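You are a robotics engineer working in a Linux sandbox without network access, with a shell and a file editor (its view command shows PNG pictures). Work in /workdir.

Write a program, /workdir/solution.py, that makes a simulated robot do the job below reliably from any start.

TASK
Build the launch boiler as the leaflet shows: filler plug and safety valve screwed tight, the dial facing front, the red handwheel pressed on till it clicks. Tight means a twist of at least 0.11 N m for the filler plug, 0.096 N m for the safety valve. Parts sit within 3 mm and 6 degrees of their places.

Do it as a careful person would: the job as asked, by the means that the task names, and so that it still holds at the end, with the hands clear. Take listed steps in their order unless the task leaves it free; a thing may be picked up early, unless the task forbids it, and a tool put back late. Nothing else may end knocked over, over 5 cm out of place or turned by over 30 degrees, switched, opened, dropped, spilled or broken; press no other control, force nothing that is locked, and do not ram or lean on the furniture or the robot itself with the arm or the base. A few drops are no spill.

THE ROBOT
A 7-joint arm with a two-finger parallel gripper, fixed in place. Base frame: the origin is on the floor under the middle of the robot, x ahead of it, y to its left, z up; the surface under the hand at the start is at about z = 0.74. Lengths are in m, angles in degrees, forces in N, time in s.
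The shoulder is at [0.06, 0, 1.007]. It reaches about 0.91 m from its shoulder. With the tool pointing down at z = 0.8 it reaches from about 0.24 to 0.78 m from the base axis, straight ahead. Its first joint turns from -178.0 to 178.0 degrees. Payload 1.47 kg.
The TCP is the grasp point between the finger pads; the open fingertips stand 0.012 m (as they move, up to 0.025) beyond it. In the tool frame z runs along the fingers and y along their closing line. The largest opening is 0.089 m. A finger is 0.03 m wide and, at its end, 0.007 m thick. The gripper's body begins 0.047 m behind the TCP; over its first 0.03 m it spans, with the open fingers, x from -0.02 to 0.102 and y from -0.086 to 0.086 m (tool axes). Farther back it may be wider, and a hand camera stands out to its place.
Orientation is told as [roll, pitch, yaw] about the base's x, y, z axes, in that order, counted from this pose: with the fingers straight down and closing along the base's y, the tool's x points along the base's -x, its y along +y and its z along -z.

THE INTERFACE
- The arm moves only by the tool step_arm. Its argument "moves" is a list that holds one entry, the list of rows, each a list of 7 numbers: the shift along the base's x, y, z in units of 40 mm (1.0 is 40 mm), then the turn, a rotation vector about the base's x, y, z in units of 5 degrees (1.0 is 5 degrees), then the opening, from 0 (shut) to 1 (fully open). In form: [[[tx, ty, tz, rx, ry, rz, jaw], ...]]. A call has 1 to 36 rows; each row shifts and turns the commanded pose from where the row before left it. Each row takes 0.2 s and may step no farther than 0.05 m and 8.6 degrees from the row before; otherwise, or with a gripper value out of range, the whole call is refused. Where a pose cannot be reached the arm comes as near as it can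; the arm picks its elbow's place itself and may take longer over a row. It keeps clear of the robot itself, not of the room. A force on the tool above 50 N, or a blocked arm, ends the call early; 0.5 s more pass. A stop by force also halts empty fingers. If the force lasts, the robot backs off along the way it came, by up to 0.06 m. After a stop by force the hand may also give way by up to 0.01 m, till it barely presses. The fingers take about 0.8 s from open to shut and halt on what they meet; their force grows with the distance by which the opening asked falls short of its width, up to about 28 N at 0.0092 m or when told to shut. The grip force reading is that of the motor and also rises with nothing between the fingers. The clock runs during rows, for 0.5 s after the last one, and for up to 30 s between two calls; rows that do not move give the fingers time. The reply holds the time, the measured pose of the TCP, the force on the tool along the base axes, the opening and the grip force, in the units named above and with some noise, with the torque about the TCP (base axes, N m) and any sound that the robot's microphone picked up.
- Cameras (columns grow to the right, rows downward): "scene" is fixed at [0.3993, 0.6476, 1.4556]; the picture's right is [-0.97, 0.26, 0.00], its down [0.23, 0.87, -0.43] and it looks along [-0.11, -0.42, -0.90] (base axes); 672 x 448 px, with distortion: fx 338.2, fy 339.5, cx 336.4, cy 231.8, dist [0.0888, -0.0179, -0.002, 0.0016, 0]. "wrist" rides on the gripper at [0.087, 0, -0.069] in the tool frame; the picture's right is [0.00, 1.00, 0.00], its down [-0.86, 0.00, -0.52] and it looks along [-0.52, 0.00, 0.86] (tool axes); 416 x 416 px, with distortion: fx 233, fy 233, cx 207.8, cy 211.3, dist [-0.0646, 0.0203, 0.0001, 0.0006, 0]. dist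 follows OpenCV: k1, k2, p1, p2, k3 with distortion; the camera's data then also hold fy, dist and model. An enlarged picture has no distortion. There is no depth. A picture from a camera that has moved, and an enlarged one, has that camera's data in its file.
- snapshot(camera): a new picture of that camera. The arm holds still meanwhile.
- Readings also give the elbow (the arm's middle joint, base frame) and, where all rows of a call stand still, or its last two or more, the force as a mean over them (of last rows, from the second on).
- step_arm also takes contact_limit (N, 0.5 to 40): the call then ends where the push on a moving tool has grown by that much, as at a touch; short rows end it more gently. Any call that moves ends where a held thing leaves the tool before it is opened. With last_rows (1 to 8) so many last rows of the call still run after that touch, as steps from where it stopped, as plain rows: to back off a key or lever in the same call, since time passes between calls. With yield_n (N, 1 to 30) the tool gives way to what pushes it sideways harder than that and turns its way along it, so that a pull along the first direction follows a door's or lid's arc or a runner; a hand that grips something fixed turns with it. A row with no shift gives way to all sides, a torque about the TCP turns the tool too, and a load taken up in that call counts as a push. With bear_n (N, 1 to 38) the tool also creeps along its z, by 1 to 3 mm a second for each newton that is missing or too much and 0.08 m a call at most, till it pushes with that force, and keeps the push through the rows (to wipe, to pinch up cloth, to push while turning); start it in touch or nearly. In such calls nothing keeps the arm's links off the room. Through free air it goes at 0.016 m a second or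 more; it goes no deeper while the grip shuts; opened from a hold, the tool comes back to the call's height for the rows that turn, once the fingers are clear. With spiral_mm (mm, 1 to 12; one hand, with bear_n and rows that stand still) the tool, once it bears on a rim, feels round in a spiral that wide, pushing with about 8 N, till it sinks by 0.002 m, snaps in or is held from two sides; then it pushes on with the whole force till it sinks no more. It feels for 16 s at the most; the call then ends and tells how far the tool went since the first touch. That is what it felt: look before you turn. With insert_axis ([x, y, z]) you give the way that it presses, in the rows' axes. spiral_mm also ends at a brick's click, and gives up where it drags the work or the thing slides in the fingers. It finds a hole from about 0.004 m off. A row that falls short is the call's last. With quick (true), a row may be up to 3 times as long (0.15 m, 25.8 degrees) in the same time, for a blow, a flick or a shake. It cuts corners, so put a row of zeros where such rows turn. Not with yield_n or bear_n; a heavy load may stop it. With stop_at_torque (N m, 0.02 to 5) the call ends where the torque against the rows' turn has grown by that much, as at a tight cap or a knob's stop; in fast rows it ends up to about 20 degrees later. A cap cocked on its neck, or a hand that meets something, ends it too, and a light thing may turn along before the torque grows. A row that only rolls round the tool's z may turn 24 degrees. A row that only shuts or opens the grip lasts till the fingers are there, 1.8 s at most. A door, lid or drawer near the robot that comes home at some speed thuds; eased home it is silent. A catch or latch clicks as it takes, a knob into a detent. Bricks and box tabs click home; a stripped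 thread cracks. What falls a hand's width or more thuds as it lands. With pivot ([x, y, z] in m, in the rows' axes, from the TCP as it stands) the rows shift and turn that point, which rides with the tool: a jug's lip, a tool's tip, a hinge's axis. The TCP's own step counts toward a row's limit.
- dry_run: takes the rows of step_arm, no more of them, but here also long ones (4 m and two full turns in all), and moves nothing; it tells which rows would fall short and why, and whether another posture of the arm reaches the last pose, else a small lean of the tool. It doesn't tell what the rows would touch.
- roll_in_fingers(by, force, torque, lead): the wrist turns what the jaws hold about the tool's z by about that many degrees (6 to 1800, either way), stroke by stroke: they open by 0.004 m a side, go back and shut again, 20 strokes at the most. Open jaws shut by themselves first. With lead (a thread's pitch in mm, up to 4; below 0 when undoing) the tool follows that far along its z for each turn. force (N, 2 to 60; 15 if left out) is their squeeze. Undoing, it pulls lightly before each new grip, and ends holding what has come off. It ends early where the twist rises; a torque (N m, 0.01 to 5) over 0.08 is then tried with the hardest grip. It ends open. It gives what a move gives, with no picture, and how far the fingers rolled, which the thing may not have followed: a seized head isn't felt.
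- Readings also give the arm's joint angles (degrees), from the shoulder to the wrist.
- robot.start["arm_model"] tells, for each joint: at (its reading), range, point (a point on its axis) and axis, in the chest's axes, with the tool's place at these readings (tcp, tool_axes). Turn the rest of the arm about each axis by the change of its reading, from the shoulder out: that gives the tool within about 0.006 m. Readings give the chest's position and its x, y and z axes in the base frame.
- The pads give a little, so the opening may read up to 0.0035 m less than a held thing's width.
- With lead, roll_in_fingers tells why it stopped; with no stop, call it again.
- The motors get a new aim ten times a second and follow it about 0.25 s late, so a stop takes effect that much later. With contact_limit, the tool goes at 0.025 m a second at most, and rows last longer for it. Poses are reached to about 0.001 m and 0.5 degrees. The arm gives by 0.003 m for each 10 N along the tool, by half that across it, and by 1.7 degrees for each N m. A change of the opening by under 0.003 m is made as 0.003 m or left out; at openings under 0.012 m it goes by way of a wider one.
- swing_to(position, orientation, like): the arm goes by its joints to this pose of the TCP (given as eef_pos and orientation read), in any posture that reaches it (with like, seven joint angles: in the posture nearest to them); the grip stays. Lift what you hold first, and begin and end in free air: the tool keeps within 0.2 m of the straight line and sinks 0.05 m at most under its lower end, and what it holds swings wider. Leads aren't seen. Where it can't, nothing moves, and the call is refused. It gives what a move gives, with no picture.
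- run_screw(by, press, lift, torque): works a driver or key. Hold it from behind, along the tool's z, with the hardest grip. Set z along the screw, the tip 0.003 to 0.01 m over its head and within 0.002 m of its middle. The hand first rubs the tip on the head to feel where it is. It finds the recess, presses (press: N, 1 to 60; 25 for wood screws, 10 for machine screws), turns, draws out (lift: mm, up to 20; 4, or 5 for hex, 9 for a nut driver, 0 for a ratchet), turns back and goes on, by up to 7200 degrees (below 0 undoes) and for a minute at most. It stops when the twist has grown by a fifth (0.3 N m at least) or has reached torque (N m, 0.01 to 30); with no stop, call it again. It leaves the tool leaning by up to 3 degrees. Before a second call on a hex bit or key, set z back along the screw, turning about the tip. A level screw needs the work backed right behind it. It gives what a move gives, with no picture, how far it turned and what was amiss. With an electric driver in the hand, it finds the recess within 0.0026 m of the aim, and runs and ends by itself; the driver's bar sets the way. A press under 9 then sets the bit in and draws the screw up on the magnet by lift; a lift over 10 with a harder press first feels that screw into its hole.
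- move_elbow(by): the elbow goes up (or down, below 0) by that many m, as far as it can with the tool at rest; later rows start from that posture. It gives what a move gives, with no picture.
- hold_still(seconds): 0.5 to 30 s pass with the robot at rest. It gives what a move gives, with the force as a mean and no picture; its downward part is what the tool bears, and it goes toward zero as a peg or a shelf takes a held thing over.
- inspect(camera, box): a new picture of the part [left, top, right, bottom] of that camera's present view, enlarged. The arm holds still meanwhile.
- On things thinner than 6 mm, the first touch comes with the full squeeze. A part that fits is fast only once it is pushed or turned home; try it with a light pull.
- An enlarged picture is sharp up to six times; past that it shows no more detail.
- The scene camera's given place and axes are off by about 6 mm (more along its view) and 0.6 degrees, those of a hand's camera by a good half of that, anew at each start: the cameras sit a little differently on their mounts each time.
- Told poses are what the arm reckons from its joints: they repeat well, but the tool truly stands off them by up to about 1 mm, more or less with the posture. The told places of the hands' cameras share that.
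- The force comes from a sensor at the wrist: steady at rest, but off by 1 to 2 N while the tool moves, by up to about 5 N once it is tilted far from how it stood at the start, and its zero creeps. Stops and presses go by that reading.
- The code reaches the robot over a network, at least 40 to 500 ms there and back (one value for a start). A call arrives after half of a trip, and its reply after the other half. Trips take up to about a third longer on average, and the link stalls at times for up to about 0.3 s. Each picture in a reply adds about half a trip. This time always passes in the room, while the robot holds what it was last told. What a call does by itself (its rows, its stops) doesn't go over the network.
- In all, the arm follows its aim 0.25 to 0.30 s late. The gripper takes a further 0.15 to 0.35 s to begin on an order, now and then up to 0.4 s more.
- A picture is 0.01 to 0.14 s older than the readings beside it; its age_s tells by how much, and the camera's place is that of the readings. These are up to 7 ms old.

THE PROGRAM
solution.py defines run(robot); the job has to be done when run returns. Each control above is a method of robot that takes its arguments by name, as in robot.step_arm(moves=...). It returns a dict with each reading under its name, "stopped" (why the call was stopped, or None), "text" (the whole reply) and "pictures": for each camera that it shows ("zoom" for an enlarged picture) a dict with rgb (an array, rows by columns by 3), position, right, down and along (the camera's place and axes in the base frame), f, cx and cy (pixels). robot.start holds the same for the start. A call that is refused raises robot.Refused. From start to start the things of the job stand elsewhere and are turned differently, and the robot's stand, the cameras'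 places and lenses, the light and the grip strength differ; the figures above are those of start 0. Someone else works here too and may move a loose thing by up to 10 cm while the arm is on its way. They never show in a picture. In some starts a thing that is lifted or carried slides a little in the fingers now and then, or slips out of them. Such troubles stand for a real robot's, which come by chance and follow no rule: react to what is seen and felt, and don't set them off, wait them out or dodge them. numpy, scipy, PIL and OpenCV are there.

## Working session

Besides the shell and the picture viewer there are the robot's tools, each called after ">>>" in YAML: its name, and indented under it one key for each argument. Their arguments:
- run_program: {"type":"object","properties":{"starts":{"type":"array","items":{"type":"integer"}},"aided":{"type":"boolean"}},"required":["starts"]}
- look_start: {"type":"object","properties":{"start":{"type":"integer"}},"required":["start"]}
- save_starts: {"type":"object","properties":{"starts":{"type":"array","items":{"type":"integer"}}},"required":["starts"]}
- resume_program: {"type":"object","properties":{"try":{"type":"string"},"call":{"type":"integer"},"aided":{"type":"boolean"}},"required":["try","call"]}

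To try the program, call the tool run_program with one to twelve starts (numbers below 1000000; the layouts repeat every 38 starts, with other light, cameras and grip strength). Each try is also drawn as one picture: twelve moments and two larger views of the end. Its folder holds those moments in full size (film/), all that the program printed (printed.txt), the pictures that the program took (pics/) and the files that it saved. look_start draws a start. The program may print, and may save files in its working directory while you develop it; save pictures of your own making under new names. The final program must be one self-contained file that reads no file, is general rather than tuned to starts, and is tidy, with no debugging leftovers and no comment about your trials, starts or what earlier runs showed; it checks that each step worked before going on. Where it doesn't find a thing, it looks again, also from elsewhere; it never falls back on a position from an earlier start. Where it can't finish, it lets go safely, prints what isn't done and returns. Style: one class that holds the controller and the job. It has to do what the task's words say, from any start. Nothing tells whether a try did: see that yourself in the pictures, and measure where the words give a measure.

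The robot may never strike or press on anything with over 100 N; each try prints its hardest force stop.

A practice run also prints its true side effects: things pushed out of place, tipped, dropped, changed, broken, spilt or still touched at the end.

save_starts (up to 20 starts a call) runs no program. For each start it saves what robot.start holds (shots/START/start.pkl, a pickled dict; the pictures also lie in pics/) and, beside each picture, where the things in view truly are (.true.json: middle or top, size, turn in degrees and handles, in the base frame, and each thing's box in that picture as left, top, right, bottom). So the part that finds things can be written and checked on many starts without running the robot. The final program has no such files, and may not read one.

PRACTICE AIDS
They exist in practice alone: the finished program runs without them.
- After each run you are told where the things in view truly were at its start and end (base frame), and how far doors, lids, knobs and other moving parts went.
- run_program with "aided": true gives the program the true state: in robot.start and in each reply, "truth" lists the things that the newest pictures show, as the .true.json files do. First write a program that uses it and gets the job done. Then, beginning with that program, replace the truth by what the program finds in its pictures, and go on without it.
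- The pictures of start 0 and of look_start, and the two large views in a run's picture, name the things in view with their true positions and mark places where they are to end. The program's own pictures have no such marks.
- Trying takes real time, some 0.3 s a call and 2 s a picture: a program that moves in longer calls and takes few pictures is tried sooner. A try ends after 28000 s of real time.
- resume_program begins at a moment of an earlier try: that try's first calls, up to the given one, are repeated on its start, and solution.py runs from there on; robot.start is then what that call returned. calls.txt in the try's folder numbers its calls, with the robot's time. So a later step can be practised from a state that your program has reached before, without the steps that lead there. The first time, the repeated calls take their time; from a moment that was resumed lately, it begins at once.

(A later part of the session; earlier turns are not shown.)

>>> run_program:
  starts: [216,217,218,219,220,221,222,223,224,225,226,227]

```text
start 216: the program ran to its end; ended at 3124 s after 1546 calls; force stops 0; side effects: none; picture: runs/028_start216/film.png
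truly, at the start (base frame, m): spirit burner middle [0.335, 0.696, 0.764], turned 171.0 degrees; ceramic wick middle [0.263, 0.458, 0.76], turned -116.0 degrees; black boiler saddle middle [0.395, 0.571, 0.781], turned -45.0 degrees; pierced side shield middle [0.233, 0.53, 0.777], turned -45.0 degrees; ceramic wick middle [0.239, 0.559, 0.76], turned -47.0 degrees; black boiler saddle middle [0.354, 0.612, 0.781], turned -45.0 degrees; pierced side shield middle [0.27, 0.567, 0.777], turned -45.0 degrees; copper boiler barrel middle [0.406, 0.297, 0.793], turned -45.0 degrees; brass steam dome middle [0.725, 0.024, 0.754], turned 85.0 degrees; pressure dial middle [0.674, 0.203, 0.778], turned -45.0 degrees; black funnel middle [0.656, 0.379, 0.792], turned -6.0 degrees; copper funnel top middle [0.422, 0.18, 0.751], turned 123.0 degrees; oil separator middle [0.343, 0.503, 0.783], turned -32.0 degrees; black separator top middle [0.463, 0.143, 0.759], turned -107.0 degrees; copper exhaust bend middle [0.571, 0.104, 0.777], turned -45.0 degrees; filler plug middle [0.629, 0.247, 0.765], turned -45.0 degrees
truly, at the end (base frame, m): spirit burner middle [0.478, 0.431, 0.776], turned 135.0 degrees; black boiler saddle middle [0.522, 0.388, 0.793], turned -45.0 degrees; pierced side shield middle [0.456, 0.41, 0.789], turned -45.0 degrees; black boiler saddle middle [0.434, 0.475, 0.793], turned -45.0 degrees; copper boiler barrel middle [0.489, 0.421, 0.835], turned -44.0 degrees; brass steam dome middle [0.512, 0.398, 0.879], turned 155.0 degrees; pressure dial middle [0.421, 0.488, 0.881], turned -45.0 degrees; black funnel middle [0.543, 0.368, 0.898], turned 127.0 degrees; copper funnel top middle [0.543, 0.368, 0.94], turned 109.0 degrees; oil separator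 middle [0.589, 0.321, 0.795], turned -104.0 degrees; black separator top middle [0.589, 0.321, 0.832], turned -172.0 degrees; copper exhaust bend middle [0.575, 0.334, 0.861], turned -46.0 degrees; filler plug middle [0.449, 0.46, 0.868], turned 136.0 degrees; safety valve middle [0.481, 0.428, 0.873], turned -163.0 degrees; red handwheel middle [0.512, 0.398, 0.896], turned 28.0 degrees; grey boiler bedplate middle [0.508, 0.402, 0.763], turned -45.0 degrees
the wick 2 was not found x2; the barrel slipped out of the fingers; stopped in row 6: the held thing left the tool; the commanded pose is now the measured one; the dome slipped out of the fingers; the dome is no longer there; the boiler is built 1546

start 217: the program ran to its end; ended at 2270 s after 1186 calls; force stops 0; side effects: none; picture: runs/028_start217/film.png
truly, at the start (base frame, m): spirit burner middle [0.213, 0.503, 0.764], turned 61.0 degrees; ceramic wick middle [0.137, 0.441, 0.748], turned 80.0 degrees; black boiler saddle middle [0.324, 0.642, 0.781], turned -45.0 degrees; pierced side shield middle [0.163, 0.601, 0.777], turned -45.0 degrees; ceramic wick middle [0.299, 0.578, 0.76], turned 180.0 degrees; black boiler saddle middle [0.283, 0.683, 0.781], turned -45.0 degrees; pierced side shield middle [0.199, 0.638, 0.777], turned -45.0 degrees; copper boiler barrel middle [0.335, 0.367, 0.793], turned -45.0 degrees; brass steam dome middle [0.608, 0.188, 0.773], turned 134.0 degrees; pressure dial middle [0.603, 0.274, 0.778], turned -45.0 degrees; black funnel middle [0.455, 0.602, 0.792], turned -36.0 degrees; copper funnel top middle [0.679, 0.379, 0.762], turned 84.0 degrees; oil separator middle [0.027, 0.674, 0.758], turned 48.0 degrees; black separator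 top middle [0.539, 0.216, 0.765], turned 45.0 degrees; copper exhaust bend middle [0.5, 0.175, 0.777], turned -45.0 degrees; filler plug middle [0.526, 0.3, 0.763], turned 120.0 degrees
truly, at the end (base frame, m): spirit burner middle [0.407, 0.502, 0.776], turned -45.0 degrees; ceramic wick middle [0.424, 0.485, 0.79], turned 70.0 degrees; black boiler saddle middle [0.452, 0.459, 0.793], turned -45.0 degrees; pierced side shield middle [0.385, 0.481, 0.789], turned -45.0 degrees; ceramic wick middle [0.39, 0.519, 0.79], turned -179.0 degrees; black boiler saddle middle [0.363, 0.546, 0.793], turned -45.0 degrees; pierced side shield middle [0.429, 0.524, 0.789], turned 135.0 degrees; copper boiler barrel middle [0.417, 0.492, 0.835], turned -45.0 degrees; brass steam dome middle [0.44, 0.47, 0.879], turned -78.0 degrees; pressure dial middle [0.349, 0.56, 0.881], turned -45.0 degrees; black funnel middle [0.471, 0.439, 0.898], turned -34.0 degrees; copper funnel top middle [0.471, 0.44, 0.94], turned 114.0 degrees; oil separator middle [0.518, 0.392, 0.795], turned 65.0 degrees; black separator top middle [0.517, 0.392, 0.832], turned -135.0 degrees; copper exhaust bend middle [0.504, 0.406, 0.861], turned -46.0 degrees; filler plug middle [0.377, 0.532, 0.868], turned -109.0 degrees
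the separator slipped out of the fingers; the boiler is built 1186

start 218: the program ran to its end; ended at 2433 s after 1269 calls; force stops 0; side effects: none; picture: runs/028_start218/film.png
truly, at the start (base frame, m): spirit burner middle [0.032, 0.561, 0.764], turned -102.0 degrees; ceramic wick middle [0.105, 0.518, 0.76], turned -91.0 degrees; black boiler saddle middle [0.289, 0.607, 0.781], turned -45.0 degrees; pierced side shield middle [0.127, 0.566, 0.777], turned -45.0 degrees; ceramic wick middle [0.199, 0.423, 0.76], turned -176.0 degrees; black boiler saddle middle [0.247, 0.648, 0.781], turned -45.0 degrees; pierced side shield middle [0.164, 0.602, 0.777], turned -45.0 degrees; copper boiler barrel middle [0.3, 0.332, 0.793], turned -45.0 degrees; brass steam dome middle [0.776, 0.282, 0.754], turned -39.0 degrees; pressure dial middle [0.568, 0.238, 0.778], turned -45.0 degrees; black funnel middle [0.458, 0.511, 0.792], turned -21.0 degrees; copper funnel top middle [0.615, 0.322, 0.762], turned 91.0 degrees; oil separator middle [0.297, 0.776, 0.758], turned 136.0 degrees; black separator top middle [0.388, 0.197, 0.765], turned 168.0 degrees; copper exhaust bend middle [0.465, 0.139, 0.777], turned -45.0 degrees; filler plug middle [0.523, 0.283, 0.765], turned -45.0 degrees
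truly, at the end (base frame, m): spirit burner middle [0.371, 0.467, 0.776], turned 135.0 degrees; ceramic wick middle [0.388, 0.45, 0.79], turned 179.0 degrees; black boiler saddle middle [0.416, 0.423, 0.793], turned -45.0 degrees; pierced side shield middle [0.35, 0.445, 0.789], turned 135.0 degrees; ceramic wick middle [0.354, 0.484, 0.79], turned -70.0 degrees; black boiler saddle middle [0.328, 0.511, 0.793], turned -45.0 degrees; pierced side shield middle [0.394, 0.489, 0.789], turned 135.0 degrees; copper boiler barrel middle [0.382, 0.457, 0.835], turned -45.0 degrees; brass steam dome middle [0.405, 0.434, 0.879], turned -20.0 degrees; pressure dial middle [0.314, 0.525, 0.881], turned -45.0 degrees; black funnel middle [0.435, 0.403, 0.898], turned 38.0 degrees; copper funnel top middle [0.435, 0.403, 0.94], turned 40.0 degrees; oil separator middle [0.482, 0.357, 0.795], turned 127.0 degrees; black separator top middle [0.482, 0.357, 0.832], turned -146.0 degrees; copper exhaust bend middle [0.468, 0.37, 0.861], turned -46.0 degrees; filler plug middle [0.342, 0.497, 0.868], turned 158.0 degrees
the wick 2 was not found; the boiler is built 1269

start 219: the program ran to its end; ended at 2306 s after 1190 calls; force stops 0; side effects: none; picture: runs/028_start219/film.png
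truly, at the start (base frame, m): spirit burner middle [0.124, 0.427, 0.764], turned 130.0 degrees; ceramic wick middle [0.185, 0.577, 0.76], turned 145.0 degrees; black boiler saddle middle [0.324, 0.501, 0.781], turned -45.0 degrees; pierced side shield middle [0.163, 0.46, 0.777], turned -45.0 degrees; ceramic wick middle [0.192, 0.33, 0.76], turned 127.0 degrees; black boiler saddle middle [0.283, 0.542, 0.781], turned -45.0 degrees; pierced side shield middle [0.199, 0.496, 0.777], turned -45.0 degrees; copper boiler barrel middle [0.335, 0.226, 0.793], turned -45.0 degrees; brass steam dome middle [0.726, 0.168, 0.773], turned 57.0 degrees; pressure dial middle [0.603, 0.132, 0.778], turned -45.0 degrees; black funnel middle [0.614, 0.281, 0.792], turned 92.0 degrees; copper funnel top middle [0.571, 0.345, 0.762], turned -137.0 degrees; oil separator middle [0.036, 0.543, 0.758], turned 47.0 degrees; black separator top middle [0.553, 0.1, 0.765], turned 61.0 degrees; copper exhaust bend middle [0.5, 0.033, 0.777], turned -45.0 degrees; filler plug middle [0.559, 0.177, 0.765], turned -45.0 degrees
truly, at the end (base frame, m): spirit burner middle [0.408, 0.361, 0.776], turned -45.0 degrees; black boiler saddle middle [0.451, 0.317, 0.793], turned -45.0 degrees; pierced side shield middle [0.385, 0.339, 0.789], turned 135.0 degrees; black boiler saddle middle [0.364, 0.405, 0.793], turned -45.0 degrees; pierced side shield middle [0.429, 0.383, 0.789], turned 135.0 degrees; copper boiler barrel middle [0.418, 0.351, 0.835], turned -45.0 degrees; brass steam dome middle [0.441, 0.328, 0.879], turned 0.0 degrees; pressure dial middle [0.35, 0.419, 0.881], turned -44.0 degrees; black funnel middle [0.471, 0.297, 0.898], turned 133.0 degrees; copper funnel top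 middle [0.471, 0.298, 0.94], turned -72.0 degrees; oil separator middle [0.518, 0.251, 0.795], turned -67.0 degrees; black separator top middle [0.518, 0.251, 0.832], turned -66.0 degrees; copper exhaust bend middle [0.504, 0.265, 0.861], turned -45.0 degrees; filler plug middle [0.378, 0.391, 0.868], turned -173.0 degrees; safety valve middle [0.41, 0.358, 0.873], turned -165.0 degrees; red handwheel middle [0.441, 0.328, 0.896], turned -86.0 degrees
stopped in row 9: the held thing left the tool; the commanded pose is now the measured one; the shield 2 slipped out of the fingers; the boiler is built 1190

start 220: the program ran to its end; ended at 2033 s after 1044 calls; force stops 0; side effects: none; picture: runs/028_start220/film.png
truly, at the start (base frame, m): spirit burner middle [0.167, 0.533, 0.758], turned -135.0 degrees; ceramic wick middle [0.422, 0.702, 0.76], turned -163.0 degrees; black boiler saddle middle [0.465, 0.571, 0.781], turned -45.0 degrees; pierced side shield middle [0.304, 0.53, 0.777], turned -45.0 degrees; ceramic wick middle [0.24, 0.601, 0.748], turned -9.0 degrees; black boiler saddle middle [0.424, 0.612, 0.781], turned -45.0 degrees; pierced side shield middle [0.341, 0.567, 0.777], turned -45.0 degrees; copper boiler barrel middle [0.477, 0.297, 0.793], turned -45.0 degrees; brass steam dome middle [0.742, 0.049, 0.773], turned -73.0 degrees; pressure dial middle [0.745, 0.203, 0.778], turned -45.0 degrees; black funnel middle [0.637, 0.486, 0.792], turned 76.0 degrees; copper funnel top middle [0.692, 0.141, 0.762], turned 102.0 degrees; oil separator middle [0.368, 0.424, 0.783], turned -89.0 degrees; black separator top middle [0.766, 0.384, 0.759], turned 37.0 degrees; copper exhaust bend middle [0.641, 0.104, 0.777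], turned -45.0 degrees; filler plug middle [0.7, 0.247, 0.765], turned -45.0 degrees
truly, at the end (base frame, m): spirit burner middle [0.549, 0.431, 0.776], turned 135.0 degrees; black boiler saddle middle [0.593, 0.388, 0.793], turned -45.0 degrees; pierced side shield middle [0.527, 0.409, 0.789], turned 135.0 degrees; black boiler saddle middle [0.505, 0.475, 0.793], turned -45.0 degrees; pierced side shield middle [0.571, 0.453, 0.789], turned 135.0 degrees; copper boiler barrel middle [0.559, 0.422, 0.835], turned -45.0 degrees; brass steam dome middle [0.582, 0.399, 0.879], turned 17.0 degrees; pressure dial middle [0.491, 0.49, 0.881], turned -45.0 degrees; black funnel middle [0.613, 0.369, 0.898], turned 105.0 degrees; copper funnel top middle [0.613, 0.369, 0.94], turned 75.0 degrees; oil separator middle [0.66, 0.321, 0.795], turned 160.0 degrees; black separator top middle [0.66, 0.321, 0.832], turned 98.0 degrees; copper exhaust bend middle [0.646, 0.335, 0.861], turned -46.0 degrees; filler plug middle [0.519, 0.461, 0.868], turned -61.0 degrees; safety valve middle [0.552, 0.429, 0.873], turned -164.0 degrees; red handwheel middle [0.582, 0.399, 0.896], turned -52.0 degrees
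the boiler is built 1044

start 221: the program ran to its end; ended at 2348 s after 1190 calls; force stops 0; side effects: none; picture: runs/028_start221/film.png
truly, at the start (base frame, m): spirit burner middle [0.393, 0.263, 0.764], turned -154.0 degrees; ceramic wick middle [0.482, 0.213, 0.76], turned 60.0 degrees; black boiler saddle middle [0.633, 0.275, 0.781], turned -90.0 degrees; pierced side shield middle [0.49, 0.36, 0.777], turned -90.0 degrees; ceramic wick middle [0.706, 0.449, 0.748], turned 41.0 degrees; black boiler saddle middle [0.633, 0.333, 0.781], turned -90.0 degrees; pierced side shield middle [0.542, 0.36, 0.777], turned -90.0 degrees; copper boiler barrel middle [0.447, 0.073, 0.793], turned -90.0 degrees; brass steam dome middle [0.746, -0.242, 0.754], turned -83.0 degrees; pressure dial middle [0.57, -0.183, 0.778], turned -90.0 degrees; black funnel middle [0.752, -0.183, 0.753], turned 84.0 degrees; copper funnel top middle [0.681, 0.059, 0.762], turned -14.0 degrees; oil separator middle [0.412, 0.497, 0.758], turned 180.0 degrees; black separator top middle [0.379, -0.081, 0.759], turned -107.0 degrees; copper exhaust bend middle [0.427, -0.18, 0.777], turned -90.0 degrees; filler plug middle [0.57, -0.12, 0.765], turned -90.0 degrees
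truly, at the end (base frame, m): spirit burner middle [0.593, 0.118, 0.776], turned 90.0 degrees; black boiler saddle middle [0.593, 0.055, 0.793], turned -90.0 degrees; pierced side shield middle [0.562, 0.117, 0.789], turned 90.0 degrees; black boiler saddle middle [0.593, 0.179, 0.793], turned -90.0 degrees; copper boiler barrel middle [0.592, 0.102, 0.835], turned -90.0 degrees; brass steam dome middle [0.592, 0.07, 0.879], turned 152.0 degrees; pressure dial middle [0.592, 0.199, 0.881], turned -90.0 degrees; black funnel middle [0.593, 0.027, 0.898], turned -25.0 degrees; copper funnel top middle [0.592, 0.027, 0.94], turned 92.0 degrees; oil separator middle [0.593, -0.039, 0.795], turned -157.0 degrees; black separator top middle [0.593, -0.039, 0.832], turned -157.0 degrees; copper exhaust bend middle [0.593, -0.02, 0.861], turned -90.0 degrees; filler plug middle [0.592, 0.159, 0.868], turned 94.0 degrees; safety valve middle [0.592, 0.113, 0.874], turned 160.0 degrees; red handwheel middle [0.592, 0.07, 0.896], turned -154.0 degrees; grey boiler bedplate middle [0.593, 0.075, 0.763], turned -90.0 degrees
the boiler is built 1190

start 222: the program ran to its end; ended at 2333 s after 1115 calls; force stops 0; side effects: none; picture: runs/028_start222/film.png
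truly, at the start (base frame, m): spirit burner middle [0.249, 0.725, 0.764], turned -103.0 degrees; ceramic wick middle [0.124, 0.702, 0.746], turned -135.0 degrees; black boiler saddle middle [0.289, 0.607, 0.781], turned -45.0 degrees; pierced side shield middle [0.127, 0.566, 0.777], turned -45.0 degrees; ceramic wick middle [0.202, 0.455, 0.76], turned -86.0 degrees; black boiler saddle middle [0.247, 0.648, 0.781], turned -45.0 degrees; pierced side shield middle [0.164, 0.602, 0.777], turned -45.0 degrees; copper boiler barrel middle [0.3, 0.332, 0.793], turned -45.0 degrees; brass steam dome middle [0.564, 0.134, 0.773], turned 90.0 degrees; pressure dial middle [0.568, 0.238, 0.778], turned -45.0 degrees; black funnel middle [0.443, 0.257, 0.792], turned -124.0 degrees; copper funnel top middle [0.518, 0.216, 0.762], turned -92.0 degrees; oil separator middle [0.192, 0.658, 0.783], turned -164.0 degrees; black separator top middle [0.426, 0.106, 0.759], turned -34.0 degrees; copper exhaust bend middle [0.465, 0.139, 0.777], turned -45.0 degrees; filler plug middle [0.529, 0.32, 0.763], turned -10.0 degrees
truly, at the end (base frame, m): spirit burner middle [0.372, 0.467, 0.776], turned 135.0 degrees; ceramic wick middle [0.355, 0.484, 0.79], turned -39.0 degrees; black boiler saddle middle [0.416, 0.424, 0.793], turned -45.0 degrees; pierced side shield middle [0.35, 0.445, 0.789], turned -45.0 degrees; ceramic wick middle [0.389, 0.45, 0.79], turned -146.0 degrees; black boiler saddle middle [0.329, 0.511, 0.793], turned -45.0 degrees; pierced side shield middle [0.394, 0.489, 0.789], turned 135.0 degrees; copper boiler barrel middle [0.383, 0.457, 0.835], turned -45.0 degrees; brass steam dome middle [0.406, 0.434, 0.879], turned -99.0 degrees; pressure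 dial middle [0.315, 0.525, 0.881], turned -45.0 degrees; black funnel middle [0.436, 0.404, 0.898], turned -140.0 degrees; copper funnel top middle [0.436, 0.404, 0.94], turned 13.0 degrees; oil separator middle [0.483, 0.357, 0.795], turned -150.0 degrees; black separator top middle [0.483, 0.357, 0.832], turned -78.0 degrees; copper exhaust bend middle [0.469, 0.371, 0.861], turned 136.0 degrees; filler plug middle [0.343, 0.497, 0.868], turned 20.0 degrees
the bend is no longer there; the boiler is built 1115

start 223: the program ran to its end; ended at 3153 s after 1294 calls; force stops 0; side effects: none; picture: runs/028_start223/film.png
truly, at the start (base frame, m): spirit burner middle [0.269, 0.466, 0.764], turned 5.0 degrees; ceramic wick middle [0.374, 0.508, 0.76], turned -135.0 degrees; black boiler saddle middle [0.43, 0.607, 0.781], turned -45.0 degrees; pierced side shield middle [0.269, 0.566, 0.777], turned -45.0 degrees; ceramic wick middle [0.373, 0.545, 0.76], turned 64.0 degrees; black boiler saddle middle [0.389, 0.648, 0.781], turned -45.0 degrees; pierced side shield middle [0.305, 0.602, 0.777], turned -45.0 degrees; copper boiler barrel middle [0.442, 0.332, 0.793], turned -45.0 degrees; brass steam dome middle [0.662, 0.082, 0.773], turned -85.0 degrees; pressure dial middle [0.709, 0.238, 0.778], turned -45.0 degrees; black funnel middle [0.745, 0.354, 0.792], turned 44.0 degrees; copper funnel top middle [0.636, 0.483, 0.762], turned -71.0 degrees; oil separator middle [0.327, 0.651, 0.783], turned 4.0 degrees; black separator top middle [0.544, 0.218, 0.765], turned 139.0 degrees; copper exhaust bend middle [0.606, 0.139, 0.777], turned -45.0 degrees; filler plug middle [0.665, 0.283, 0.765], turned -45.0 degrees
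truly, at the end (base frame, m): spirit burner middle [0.513, 0.467, 0.776], turned -45.0 degrees; black boiler saddle middle [0.557, 0.423, 0.793], turned 135.0 degrees; pierced side shield middle [0.491, 0.445, 0.789], turned 135.0 degrees; black boiler saddle middle [0.469, 0.51, 0.793], turned -45.0 degrees; pierced side shield middle [0.535, 0.489, 0.789], turned -45.0 degrees; copper boiler barrel middle [0.523, 0.457, 0.835], turned -45.0 degrees; brass steam dome middle [0.546, 0.433, 0.879], turned 166.0 degrees; pressure dial middle [0.455, 0.524, 0.881], turned -45.0 degrees; black funnel middle [0.577, 0.403, 0.898], turned 100.0 degrees; copper funnel top middle [0.636, 0.483, 0.762], turned -71.0 degrees; oil separator middle [0.624, 0.357, 0.795], turned 35.0 degrees; black separator top middle [0.623, 0.357, 0.832], turned 88.0 degrees; copper exhaust bend middle [0.61, 0.37, 0.861], turned -45.0 degrees; filler plug middle [0.483, 0.496, 0.868], turned 156.0 degrees; safety valve middle [0.516, 0.464, 0.873], turned -165.0 degrees; red handwheel middle [0.546, 0.433, 0.896], turned -12.0 degrees
stopped in row 10: the held thing left the tool; the commanded pose is now the measured one; the wheel slipped out of the fingers; there is no grip for the funnel top x20; the funnel top could not be put in its place; not done: funnel top 1294

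start 224: the program ran to its end; ended at 3227 s after 1585 calls; force stops 0; side effects: none; picture: runs/028_start224/film.png
truly, at the start (base frame, m): spirit burner middle [0.082, 0.674, 0.752], turned -131.0 degrees; ceramic wick middle [0.26, 0.522, 0.76], turned -18.0 degrees; black boiler saddle middle [0.324, 0.642, 0.781], turned -45.0 degrees; pierced side shield middle [0.163, 0.601, 0.777], turned -45.0 degrees; ceramic wick middle [0.252, 0.783, 0.76], turned 123.0 degrees; black boiler saddle middle [0.283, 0.683, 0.781], turned -45.0 degrees; pierced side shield middle [0.199, 0.638, 0.777], turned -45.0 degrees; copper boiler barrel middle [0.335, 0.367, 0.793], turned -45.0 degrees; brass steam dome middle [0.75, 0.188, 0.754], turned -145.0 degrees; pressure dial middle [0.603, 0.274, 0.778], turned -45.0 degrees; black funnel middle [0.47, 0.271, 0.792], turned -130.0 degrees; copper funnel top middle [0.565, 0.474, 0.762], turned -25.0 degrees; oil separator middle [0.238, 0.733, 0.783], turned -45.0 degrees; black separator top middle [0.54, 0.211, 0.765], turned 131.0 degrees; copper exhaust bend middle [0.5, 0.175, 0.777], turned -45.0 degrees; filler plug middle [0.559, 0.318, 0.765], turned -45.0 degrees
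truly, at the end (base frame, m): black boiler saddle middle [0.452, 0.458, 0.793], turned -45.0 degrees; pierced side shield middle [0.386, 0.48, 0.789], turned 135.0 degrees; black boiler saddle middle [0.363, 0.546, 0.793], turned -45.0 degrees; pierced side shield middle [0.43, 0.524, 0.789], turned 135.0 degrees; copper boiler barrel middle [0.418, 0.492, 0.835], turned -45.0 degrees; brass steam dome middle [0.441, 0.469, 0.879], turned 51.0 degrees; pressure dial middle [0.35, 0.559, 0.881], turned -45.0 degrees; black funnel middle [0.47, 0.271, 0.792], turned -130.0 degrees; copper funnel top middle [0.565, 0.474, 0.762], turned -25.0 degrees; oil separator middle [0.518, 0.392, 0.795], turned -48.0 degrees; black separator top middle [0.518, 0.392, 0.832], turned 169.0 degrees; copper exhaust bend middle [0.464, 0.16, 0.754], turned -134.0 degrees; filler plug middle [0.378, 0.531, 0.868], turned 45.0 degrees; safety valve middle [0.411, 0.499, 0.873], turned 66.0 degrees; red handwheel middle [0.441, 0.469, 0.896], turned 121.0 degrees; launch boiler board middle [0.403, 0.438, 0.76], turned -45.0 degrees
no place to look from; the burner slipped out of the fingers x2; the saddle 1 slipped out of the fingers; the bend slipped out of the fingers; there is no grip for the bend x14; the bend could not be put in its place; not done: bend, funnel, funnel top 1585

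start 225: the program ran to its end; ended at 3030 s after 1451 calls; force stops 0; side effects: none; picture: runs/028_start225/film.png
truly, at the start (base frame, m): spirit burner middle [0.117, 0.445, 0.764], turned -105.0 degrees; ceramic wick middle [0.14, 0.509, 0.746], turned 47.0 degrees; black boiler saddle middle [0.395, 0.501, 0.781], turned -45.0 degrees; pierced side shield middle [0.233, 0.46, 0.777], turned -45.0 degrees; ceramic wick middle [0.383, 0.443, 0.76], turned 166.0 degrees; black boiler saddle middle [0.354, 0.542, 0.781], turned -45.0 degrees; pierced side shield middle [0.27, 0.496, 0.777], turned -45.0 degrees; copper boiler barrel middle [0.406, 0.226, 0.793], turned -45.0 degrees; brass steam dome middle [0.692, 0.008, 0.773], turned -92.0 degrees; pressure dial middle [0.674, 0.132, 0.778], turned -45.0 degrees; black funnel middle [0.762, 0.306, 0.753], turned 132.0 degrees; copper funnel top middle [0.614, 0.087, 0.762], turned 82.0 degrees; oil separator middle [0.411, 0.663, 0.758], turned 133.0 degrees; black separator top middle [0.519, 0.096, 0.765], turned 159.0 degrees; copper exhaust bend middle [0.571, 0.033, 0.777], turned -45.0 degrees; filler plug middle [0.629, 0.177, 0.765], turned -45.0 degrees
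truly, at the end (base frame, m): spirit burner middle [0.479, 0.361, 0.776], turned -45.0 degrees; black boiler saddle middle [0.522, 0.317, 0.793], turned -45.0 degrees; pierced side shield middle [0.456, 0.339, 0.789], turned -45.0 degrees; black boiler saddle middle [0.434, 0.405, 0.793], turned -45.0 degrees; pierced side shield middle [0.5, 0.383, 0.789], turned 135.0 degrees; copper boiler barrel middle [0.489, 0.351, 0.835], turned -45.0 degrees; brass steam dome middle [0.512, 0.328, 0.879], turned 163.0 degrees; pressure dial middle [0.421, 0.418, 0.881], turned -46.0 degrees; black funnel middle [0.542, 0.298, 0.898], turned -96.0 degrees; copper funnel top middle [0.543, 0.297, 0.94], turned 54.0 degrees; oil separator middle [0.589, 0.251, 0.795], turned -9.0 degrees; black separator top middle [0.589, 0.251, 0.832], turned 75.0 degrees; copper exhaust bend middle [0.576, 0.265, 0.861], turned 135.0 degrees; filler plug middle [0.449, 0.39, 0.868], turned 63.0 degrees; safety valve middle [0.481, 0.358, 0.873], turned -164.0 degrees; red handwheel middle [0.512, 0.328, 0.896], turned -144.0 degrees
the burner slipped out of the fingers; stopped in row 17: the held thing left the tool; the commanded pose is now the measured one; the shield 1 slipped out of the fingers; the shield 1 is no longer there; the boiler is built 1451

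start 226: the program ran to its end; ended at 2475 s after 1210 calls; force stops 0; side effects: none; picture: runs/028_start226/film.png
truly, at the start (base frame, m): spirit burner middle [0.165, 0.289, 0.757], turned 138.0 degrees; ceramic wick middle [0.308, 0.399, 0.76], turned 155.0 degrees; black boiler saddle middle [0.359, 0.465, 0.781], turned -45.0 degrees; pierced side shield middle [0.198, 0.424, 0.777], turned -45.0 degrees; ceramic wick middle [0.196, 0.556, 0.748], turned -44.0 degrees; black boiler saddle middle [0.318, 0.506, 0.781], turned -45.0 degrees; pierced side shield middle [0.235, 0.461, 0.777], turned -45.0 degrees; copper boiler barrel middle [0.371, 0.191, 0.793], turned -45.0 degrees; brass steam dome middle [0.63, -0.05, 0.773], turned 55.0 degrees; pressure dial middle [0.639, 0.097, 0.778], turned -45.0 degrees; black funnel middle [0.685, 0.2, 0.792], turned -173.0 degrees; copper funnel top middle [0.503, 0.112, 0.762], turned -76.0 degrees; oil separator middle [0.28, 0.617, 0.783], turned -167.0 degrees; black separator top middle [0.471, 0.064, 0.765], turned 35.0 degrees; copper exhaust bend middle [0.535, -0.002, 0.777], turned -45.0 degrees; filler plug middle [0.594, 0.141, 0.765], turned -45.0 degrees
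truly, at the end (base frame, m): spirit burner middle [0.443, 0.326, 0.776], turned -45.0 degrees; black boiler saddle middle [0.487, 0.282, 0.793], turned -45.0 degrees; pierced side shield middle [0.421, 0.303, 0.789], turned 135.0 degrees; black boiler saddle middle [0.399, 0.369, 0.793], turned -45.0 degrees; pierced side shield middle [0.465, 0.347, 0.789], turned -45.0 degrees; copper boiler barrel middle [0.454, 0.315, 0.835], turned -45.0 degrees; brass steam dome middle [0.477, 0.292, 0.879], turned -90.0 degrees; pressure dial middle [0.385, 0.383, 0.881], turned -45.0 degrees; black funnel middle [0.508, 0.262, 0.898], turned -62.0 degrees; copper funnel top middle [0.508, 0.262, 0.94], turned 73.0 degrees; oil separator middle [0.553, 0.215, 0.795], turned 121.0 degrees; black separator top middle [0.553, 0.215, 0.832], turned -100.0 degrees; copper exhaust bend middle [0.54, 0.229, 0.861], turned 133.0 degrees; filler plug middle [0.413, 0.355, 0.868], turned 36.0 degrees; safety valve middle [0.446, 0.323, 0.873], turned 139.0 degrees; red handwheel middle [0.477, 0.292, 0.896], turned -37.0 degrees
the separator slipped out of the fingers; the boiler is built 1210

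start 227: the program ran to its end; ended at 2139 s after 1190 calls; force stops 0; side effects: none; picture: runs/028_start227/film.png
truly, at the start (base frame, m): spirit burner middle [0.298, 0.342, 0.764], turned -6.0 degrees; ceramic wick middle [0.413, 0.16, 0.76], turned 120.0 degrees; black boiler saddle middle [0.533, 0.225, 0.781], turned -90.0 degrees; pierced side shield middle [0.39, 0.31, 0.777], turned -90.0 degrees; ceramic wick middle [0.449, 0.393, 0.76], turned 31.0 degrees; black boiler saddle middle [0.533, 0.283, 0.781], turned -90.0 degrees; pierced side shield middle [0.442, 0.31, 0.777], turned -90.0 degrees; copper boiler barrel middle [0.347, 0.023, 0.793], turned -90.0 degrees; brass steam dome middle [0.357, -0.387, 0.754], turned 128.0 degrees; pressure dial middle [0.47, -0.233, 0.778], turned -90.0 degrees; black funnel middle [0.589, 0.022, 0.792], turned 108.0 degrees; copper funnel top middle [0.592, -0.086, 0.762], turned -32.0 degrees; oil separator middle [0.549, 0.382, 0.783], turned -180.0 degrees; black separator top middle [0.273, -0.232, 0.758], turned 27.0 degrees; copper exhaust bend middle [0.327, -0.23, 0.777], turned -90.0 degrees; filler plug middle [0.47, -0.17, 0.765], turned -90.0 degrees
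truly, at the end (base frame, m): spirit burner middle [0.493, 0.067, 0.776], turned 90.0 degrees; ceramic wick middle [0.493, 0.043, 0.79], turned 136.0 degrees; black boiler saddle middle [0.493, 0.005, 0.793], turned -90.0 degrees; pierced side shield middle [0.462, 0.067, 0.789], turned 90.0 degrees; ceramic wick middle [0.493, 0.09, 0.79], turned 1.0 degrees; black boiler saddle middle [0.493, 0.129, 0.793], turned -90.0 degrees; copper boiler barrel middle [0.493, 0.053, 0.835], turned -90.0 degrees; brass steam dome middle [0.493, 0.021, 0.879], turned 86.0 degrees; pressure dial middle [0.494, 0.149, 0.881], turned -89.0 degrees; black funnel middle [0.493, -0.023, 0.898], turned -56.0 degrees; copper funnel top middle [0.494, -0.023, 0.94], turned 163.0 degrees; oil separator middle [0.494, -0.089, 0.795], turned 109.0 degrees; black separator top middle [0.494, -0.089, 0.832], turned -7.0 degrees; copper exhaust bend middle [0.494, -0.069, 0.861], turned -88.0 degrees; filler plug middle [0.493, 0.109, 0.868], turned -72.0 degrees; safety valve middle [0.493, 0.063, 0.873], turned -159.0 degrees
the bend does not sit in its place; the boiler is built 1190
```

```bash
cd /workdir && ls && wc -l src/*.py && cat off.py && cat t60.py
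```

```text
a.txt
b.txt
col.pkl
d0.pkl
det_0.pkl
det_10.pkl
det_17.pkl
det_2.pkl
det_20.pkl
det_27.pkl
det_3.pkl
det_32.pkl
det_35.pkl
det_4.pkl
det_5.pkl
det_7.pkl
dev
diff.pkl
dv.py
e_now.py
ed.py
fails1.pkl
hole.py
inhand_020.pkl
inhand_022.pkl
inhand_024.pkl
lab.pkl
lens007.pkl
lens009.pkl
lg.sh
lp.sh
m1.py
m10.py
m11.py
m12.py
m13.py
m2.py
m3.py
m4.py
m5.py
m6.py
m7.py
m8.py
m9.py
mk.sh
mont.py
o1.txt
o2.txt
obs.pkl
off.py
p1.py
p2.py
pics
runs
shots
slips.py
solution.py
src
src_018
src_019
src_020
src_022
src_024
src_025
src_026
src_027
st.py
start0
t1.py
t10.py
t11.py
t12.py
t13.py
t14.py
t15.py
t16.py
t17.py
t18.py
t19.py
t2.py
t20.py
t21.py
t22.py
t23.py
t24.py
t25.py
t26.py
t27.py
t28.py
t29.py
t3.py
t30.py
t31.py
t32.py
t33.py
t34.py
t35.py
t36.py
t37.py
t38.py
t4.py
t40.py
t41.py
t42.py
t43.py
t44.py
t45.py
t46.py
t47.py
t48.py
t49.py
t5.py
t50.py
t51.py
t52.py
t53.py
t54.py
t6.py
t60.py
t61.py
t62.py
t62a.txt
t62b.txt
t63.py
t64.py
t65.py
t66.py
t7.py
t8.py
t9.py
tab.py
tab2.py
v
   218 src/10_geometry.py
   199 src/20_kit.py
   172 src/25_robot.py
   191 src/30_vision.py
    76 src/35_finding.py
   336 src/37_search.py
  1107 src/50_control.py
  2299 total
from dv import *
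exec(compile(open('src/50_control.py').read()+open('dev/keep.py').read(),'src/50_control.py','exec'))
class Fake: calls=0; truth=None
def blank(d):
    b=BoilerBuilder.__new__(BoilerBuilder); b.arm=arm_model(d['start']); b.things={}; b.held=None; b.clutter=np.zeros((0,3)); b.table=d['table']
    b.lens=d['lens']; b.mount=d['mount']; b.robot=Fake(); b.reply={'time':0}; b.width=b.opening=OPEN
    b.say=lambda *a: print(*a); b.dead_ends=[]
    return b
def at(run,n):
    S=stream(run); d=S[-1]; b=blank(d); k=next(k for k in S if k.get('n')==n)
    done=[c for c in S[:[id(x) for x in S].index(id(k))] if 'checkpoint' in c]
    for name,T in k['things'].items():
        t=b.add(name,name.rstrip(' 12'),T)
        if name in [c['checkpoint'] for c in done]: t.host=HOSTS[name]
    b.wood=next(c for c in S if 'checkpoint' in c)['state']['wood']
    b.tool=b.aim=k['tool']; b.width=b.opening=k['width']; b.joints=joints_for(b.arm,b.tool)
    if k['held']: b.held=b.things[k['held'][0]]; b.held.grip=k['held'][1]
    b.S={x['n']:x for x in S if 'picture' in x}; b.view=lambda n: as_view(b.S[n],d['lens'])
    return b
def builder(s):
    d=stream('013_start%d'%s)[-1]; det=pickle.load(open('det_%d.pkl'%s,'rb')); b=blank(d)
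    B=det['B']; b.add('board','board',B); b.add('bedplate','bedplate',d['things']['bedplate']); b.add('leaflet','leaflet',det['L']); b.add('racks','racks',B)
    for name,_,_ in STEPS: b.add(name,name.rstrip(' 12'),B@RACKED[name] if name in RACKED else None)
    for k,T in det['F']: next(t for t in b.things.values() if t.kind==k and t.T is None).T=T
    return b
def swept(run):
    "builder and survey views of a run"
    S=stream(run); d=S[-1]; b=blank(d); ks=[k for k in S if 'picture' in k and k['tag']=='sweep'][:12]
    for name in ('board','bedplate'): b.add(name,name,ks[0]['things'][name])
    vs=[as_view(k,d['lens']) for k in ks]; b.wide=vs[1::2]; vs=vs[::2]
    b.wood=wood_tone(vs,b.things['board'].T); b.add('leaflet','leaflet',d['things']['leaflet']); b.add('racks','racks',b.things['board'].T)
    for name,_,_ in STEPS: b.add(name,name.rstrip(' 12'),b.things['board'].T@RACKED[name] if name in RACKED else None)
    b.tool=ks[-1]['tool']
    return b,b.steady(vs)
from off import *
import time
b=at('025_start170',288); p=b.things['separator']
print(moved(p.T,p.shape.middle), p.T[:3,2], b.table)
cloud=b.obstacles(p)
T=p.T@turn(Z,heading(p.T[2,:2]))
best=[]
for hold in holds('separator'):
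  for spin in KINDS['separator'].turns:
    st=T@spin
    lc=lean_cost(st@hold.frame)
    if lc>5: continue
    costs,op,lift=b.stance(hold,st,cloud,0)
    if not np.isfinite(costs).any(): continue
    k=(costs+hold.costs).argmin()
    tool=st@hold.frame@pose(hold.offsets[k])
    j=joints_for(b.arm,tool)
    best.append((b.posture_cost(tool,cloud), hold.width,hold.pitch, round(lc,2), tool[:3,2].round(2), None if j is None else j.round(), j is not None and b.forearm_is_clear(j,cloud), j is not None and b.raised(tool,tool[2,3]+30,j) is not None))
best.sort(key=lambda x:(x[0], x[5] is None))
for x in best[:25]: print(x)
print(len(best))
t=time.time(); print(b.plan(p), time.time()-t)
for j in ([ 75.,  76.,  -1.,  40.,  -3.,  31., -59.],[70., 71.,  7., 54., 25., 19., 87.],[ 81.,  77.,  -7.,  40., -39.,  31.,  67.]):
    pts=forward(b.arm,np.array(j))[1]
    links=np.vstack([np.linspace(pts[3],pts[5],8),pts[6:]])
    d=np.linalg.norm(cloud[:,None]-links,axis=2)
    print(links.round(), d.min(0).round(), cloud[d.min(1).argmin()].round())
print([ (n,t.T[:3,3].round()) for n,t in b.things.items() if t.T is not None])
```

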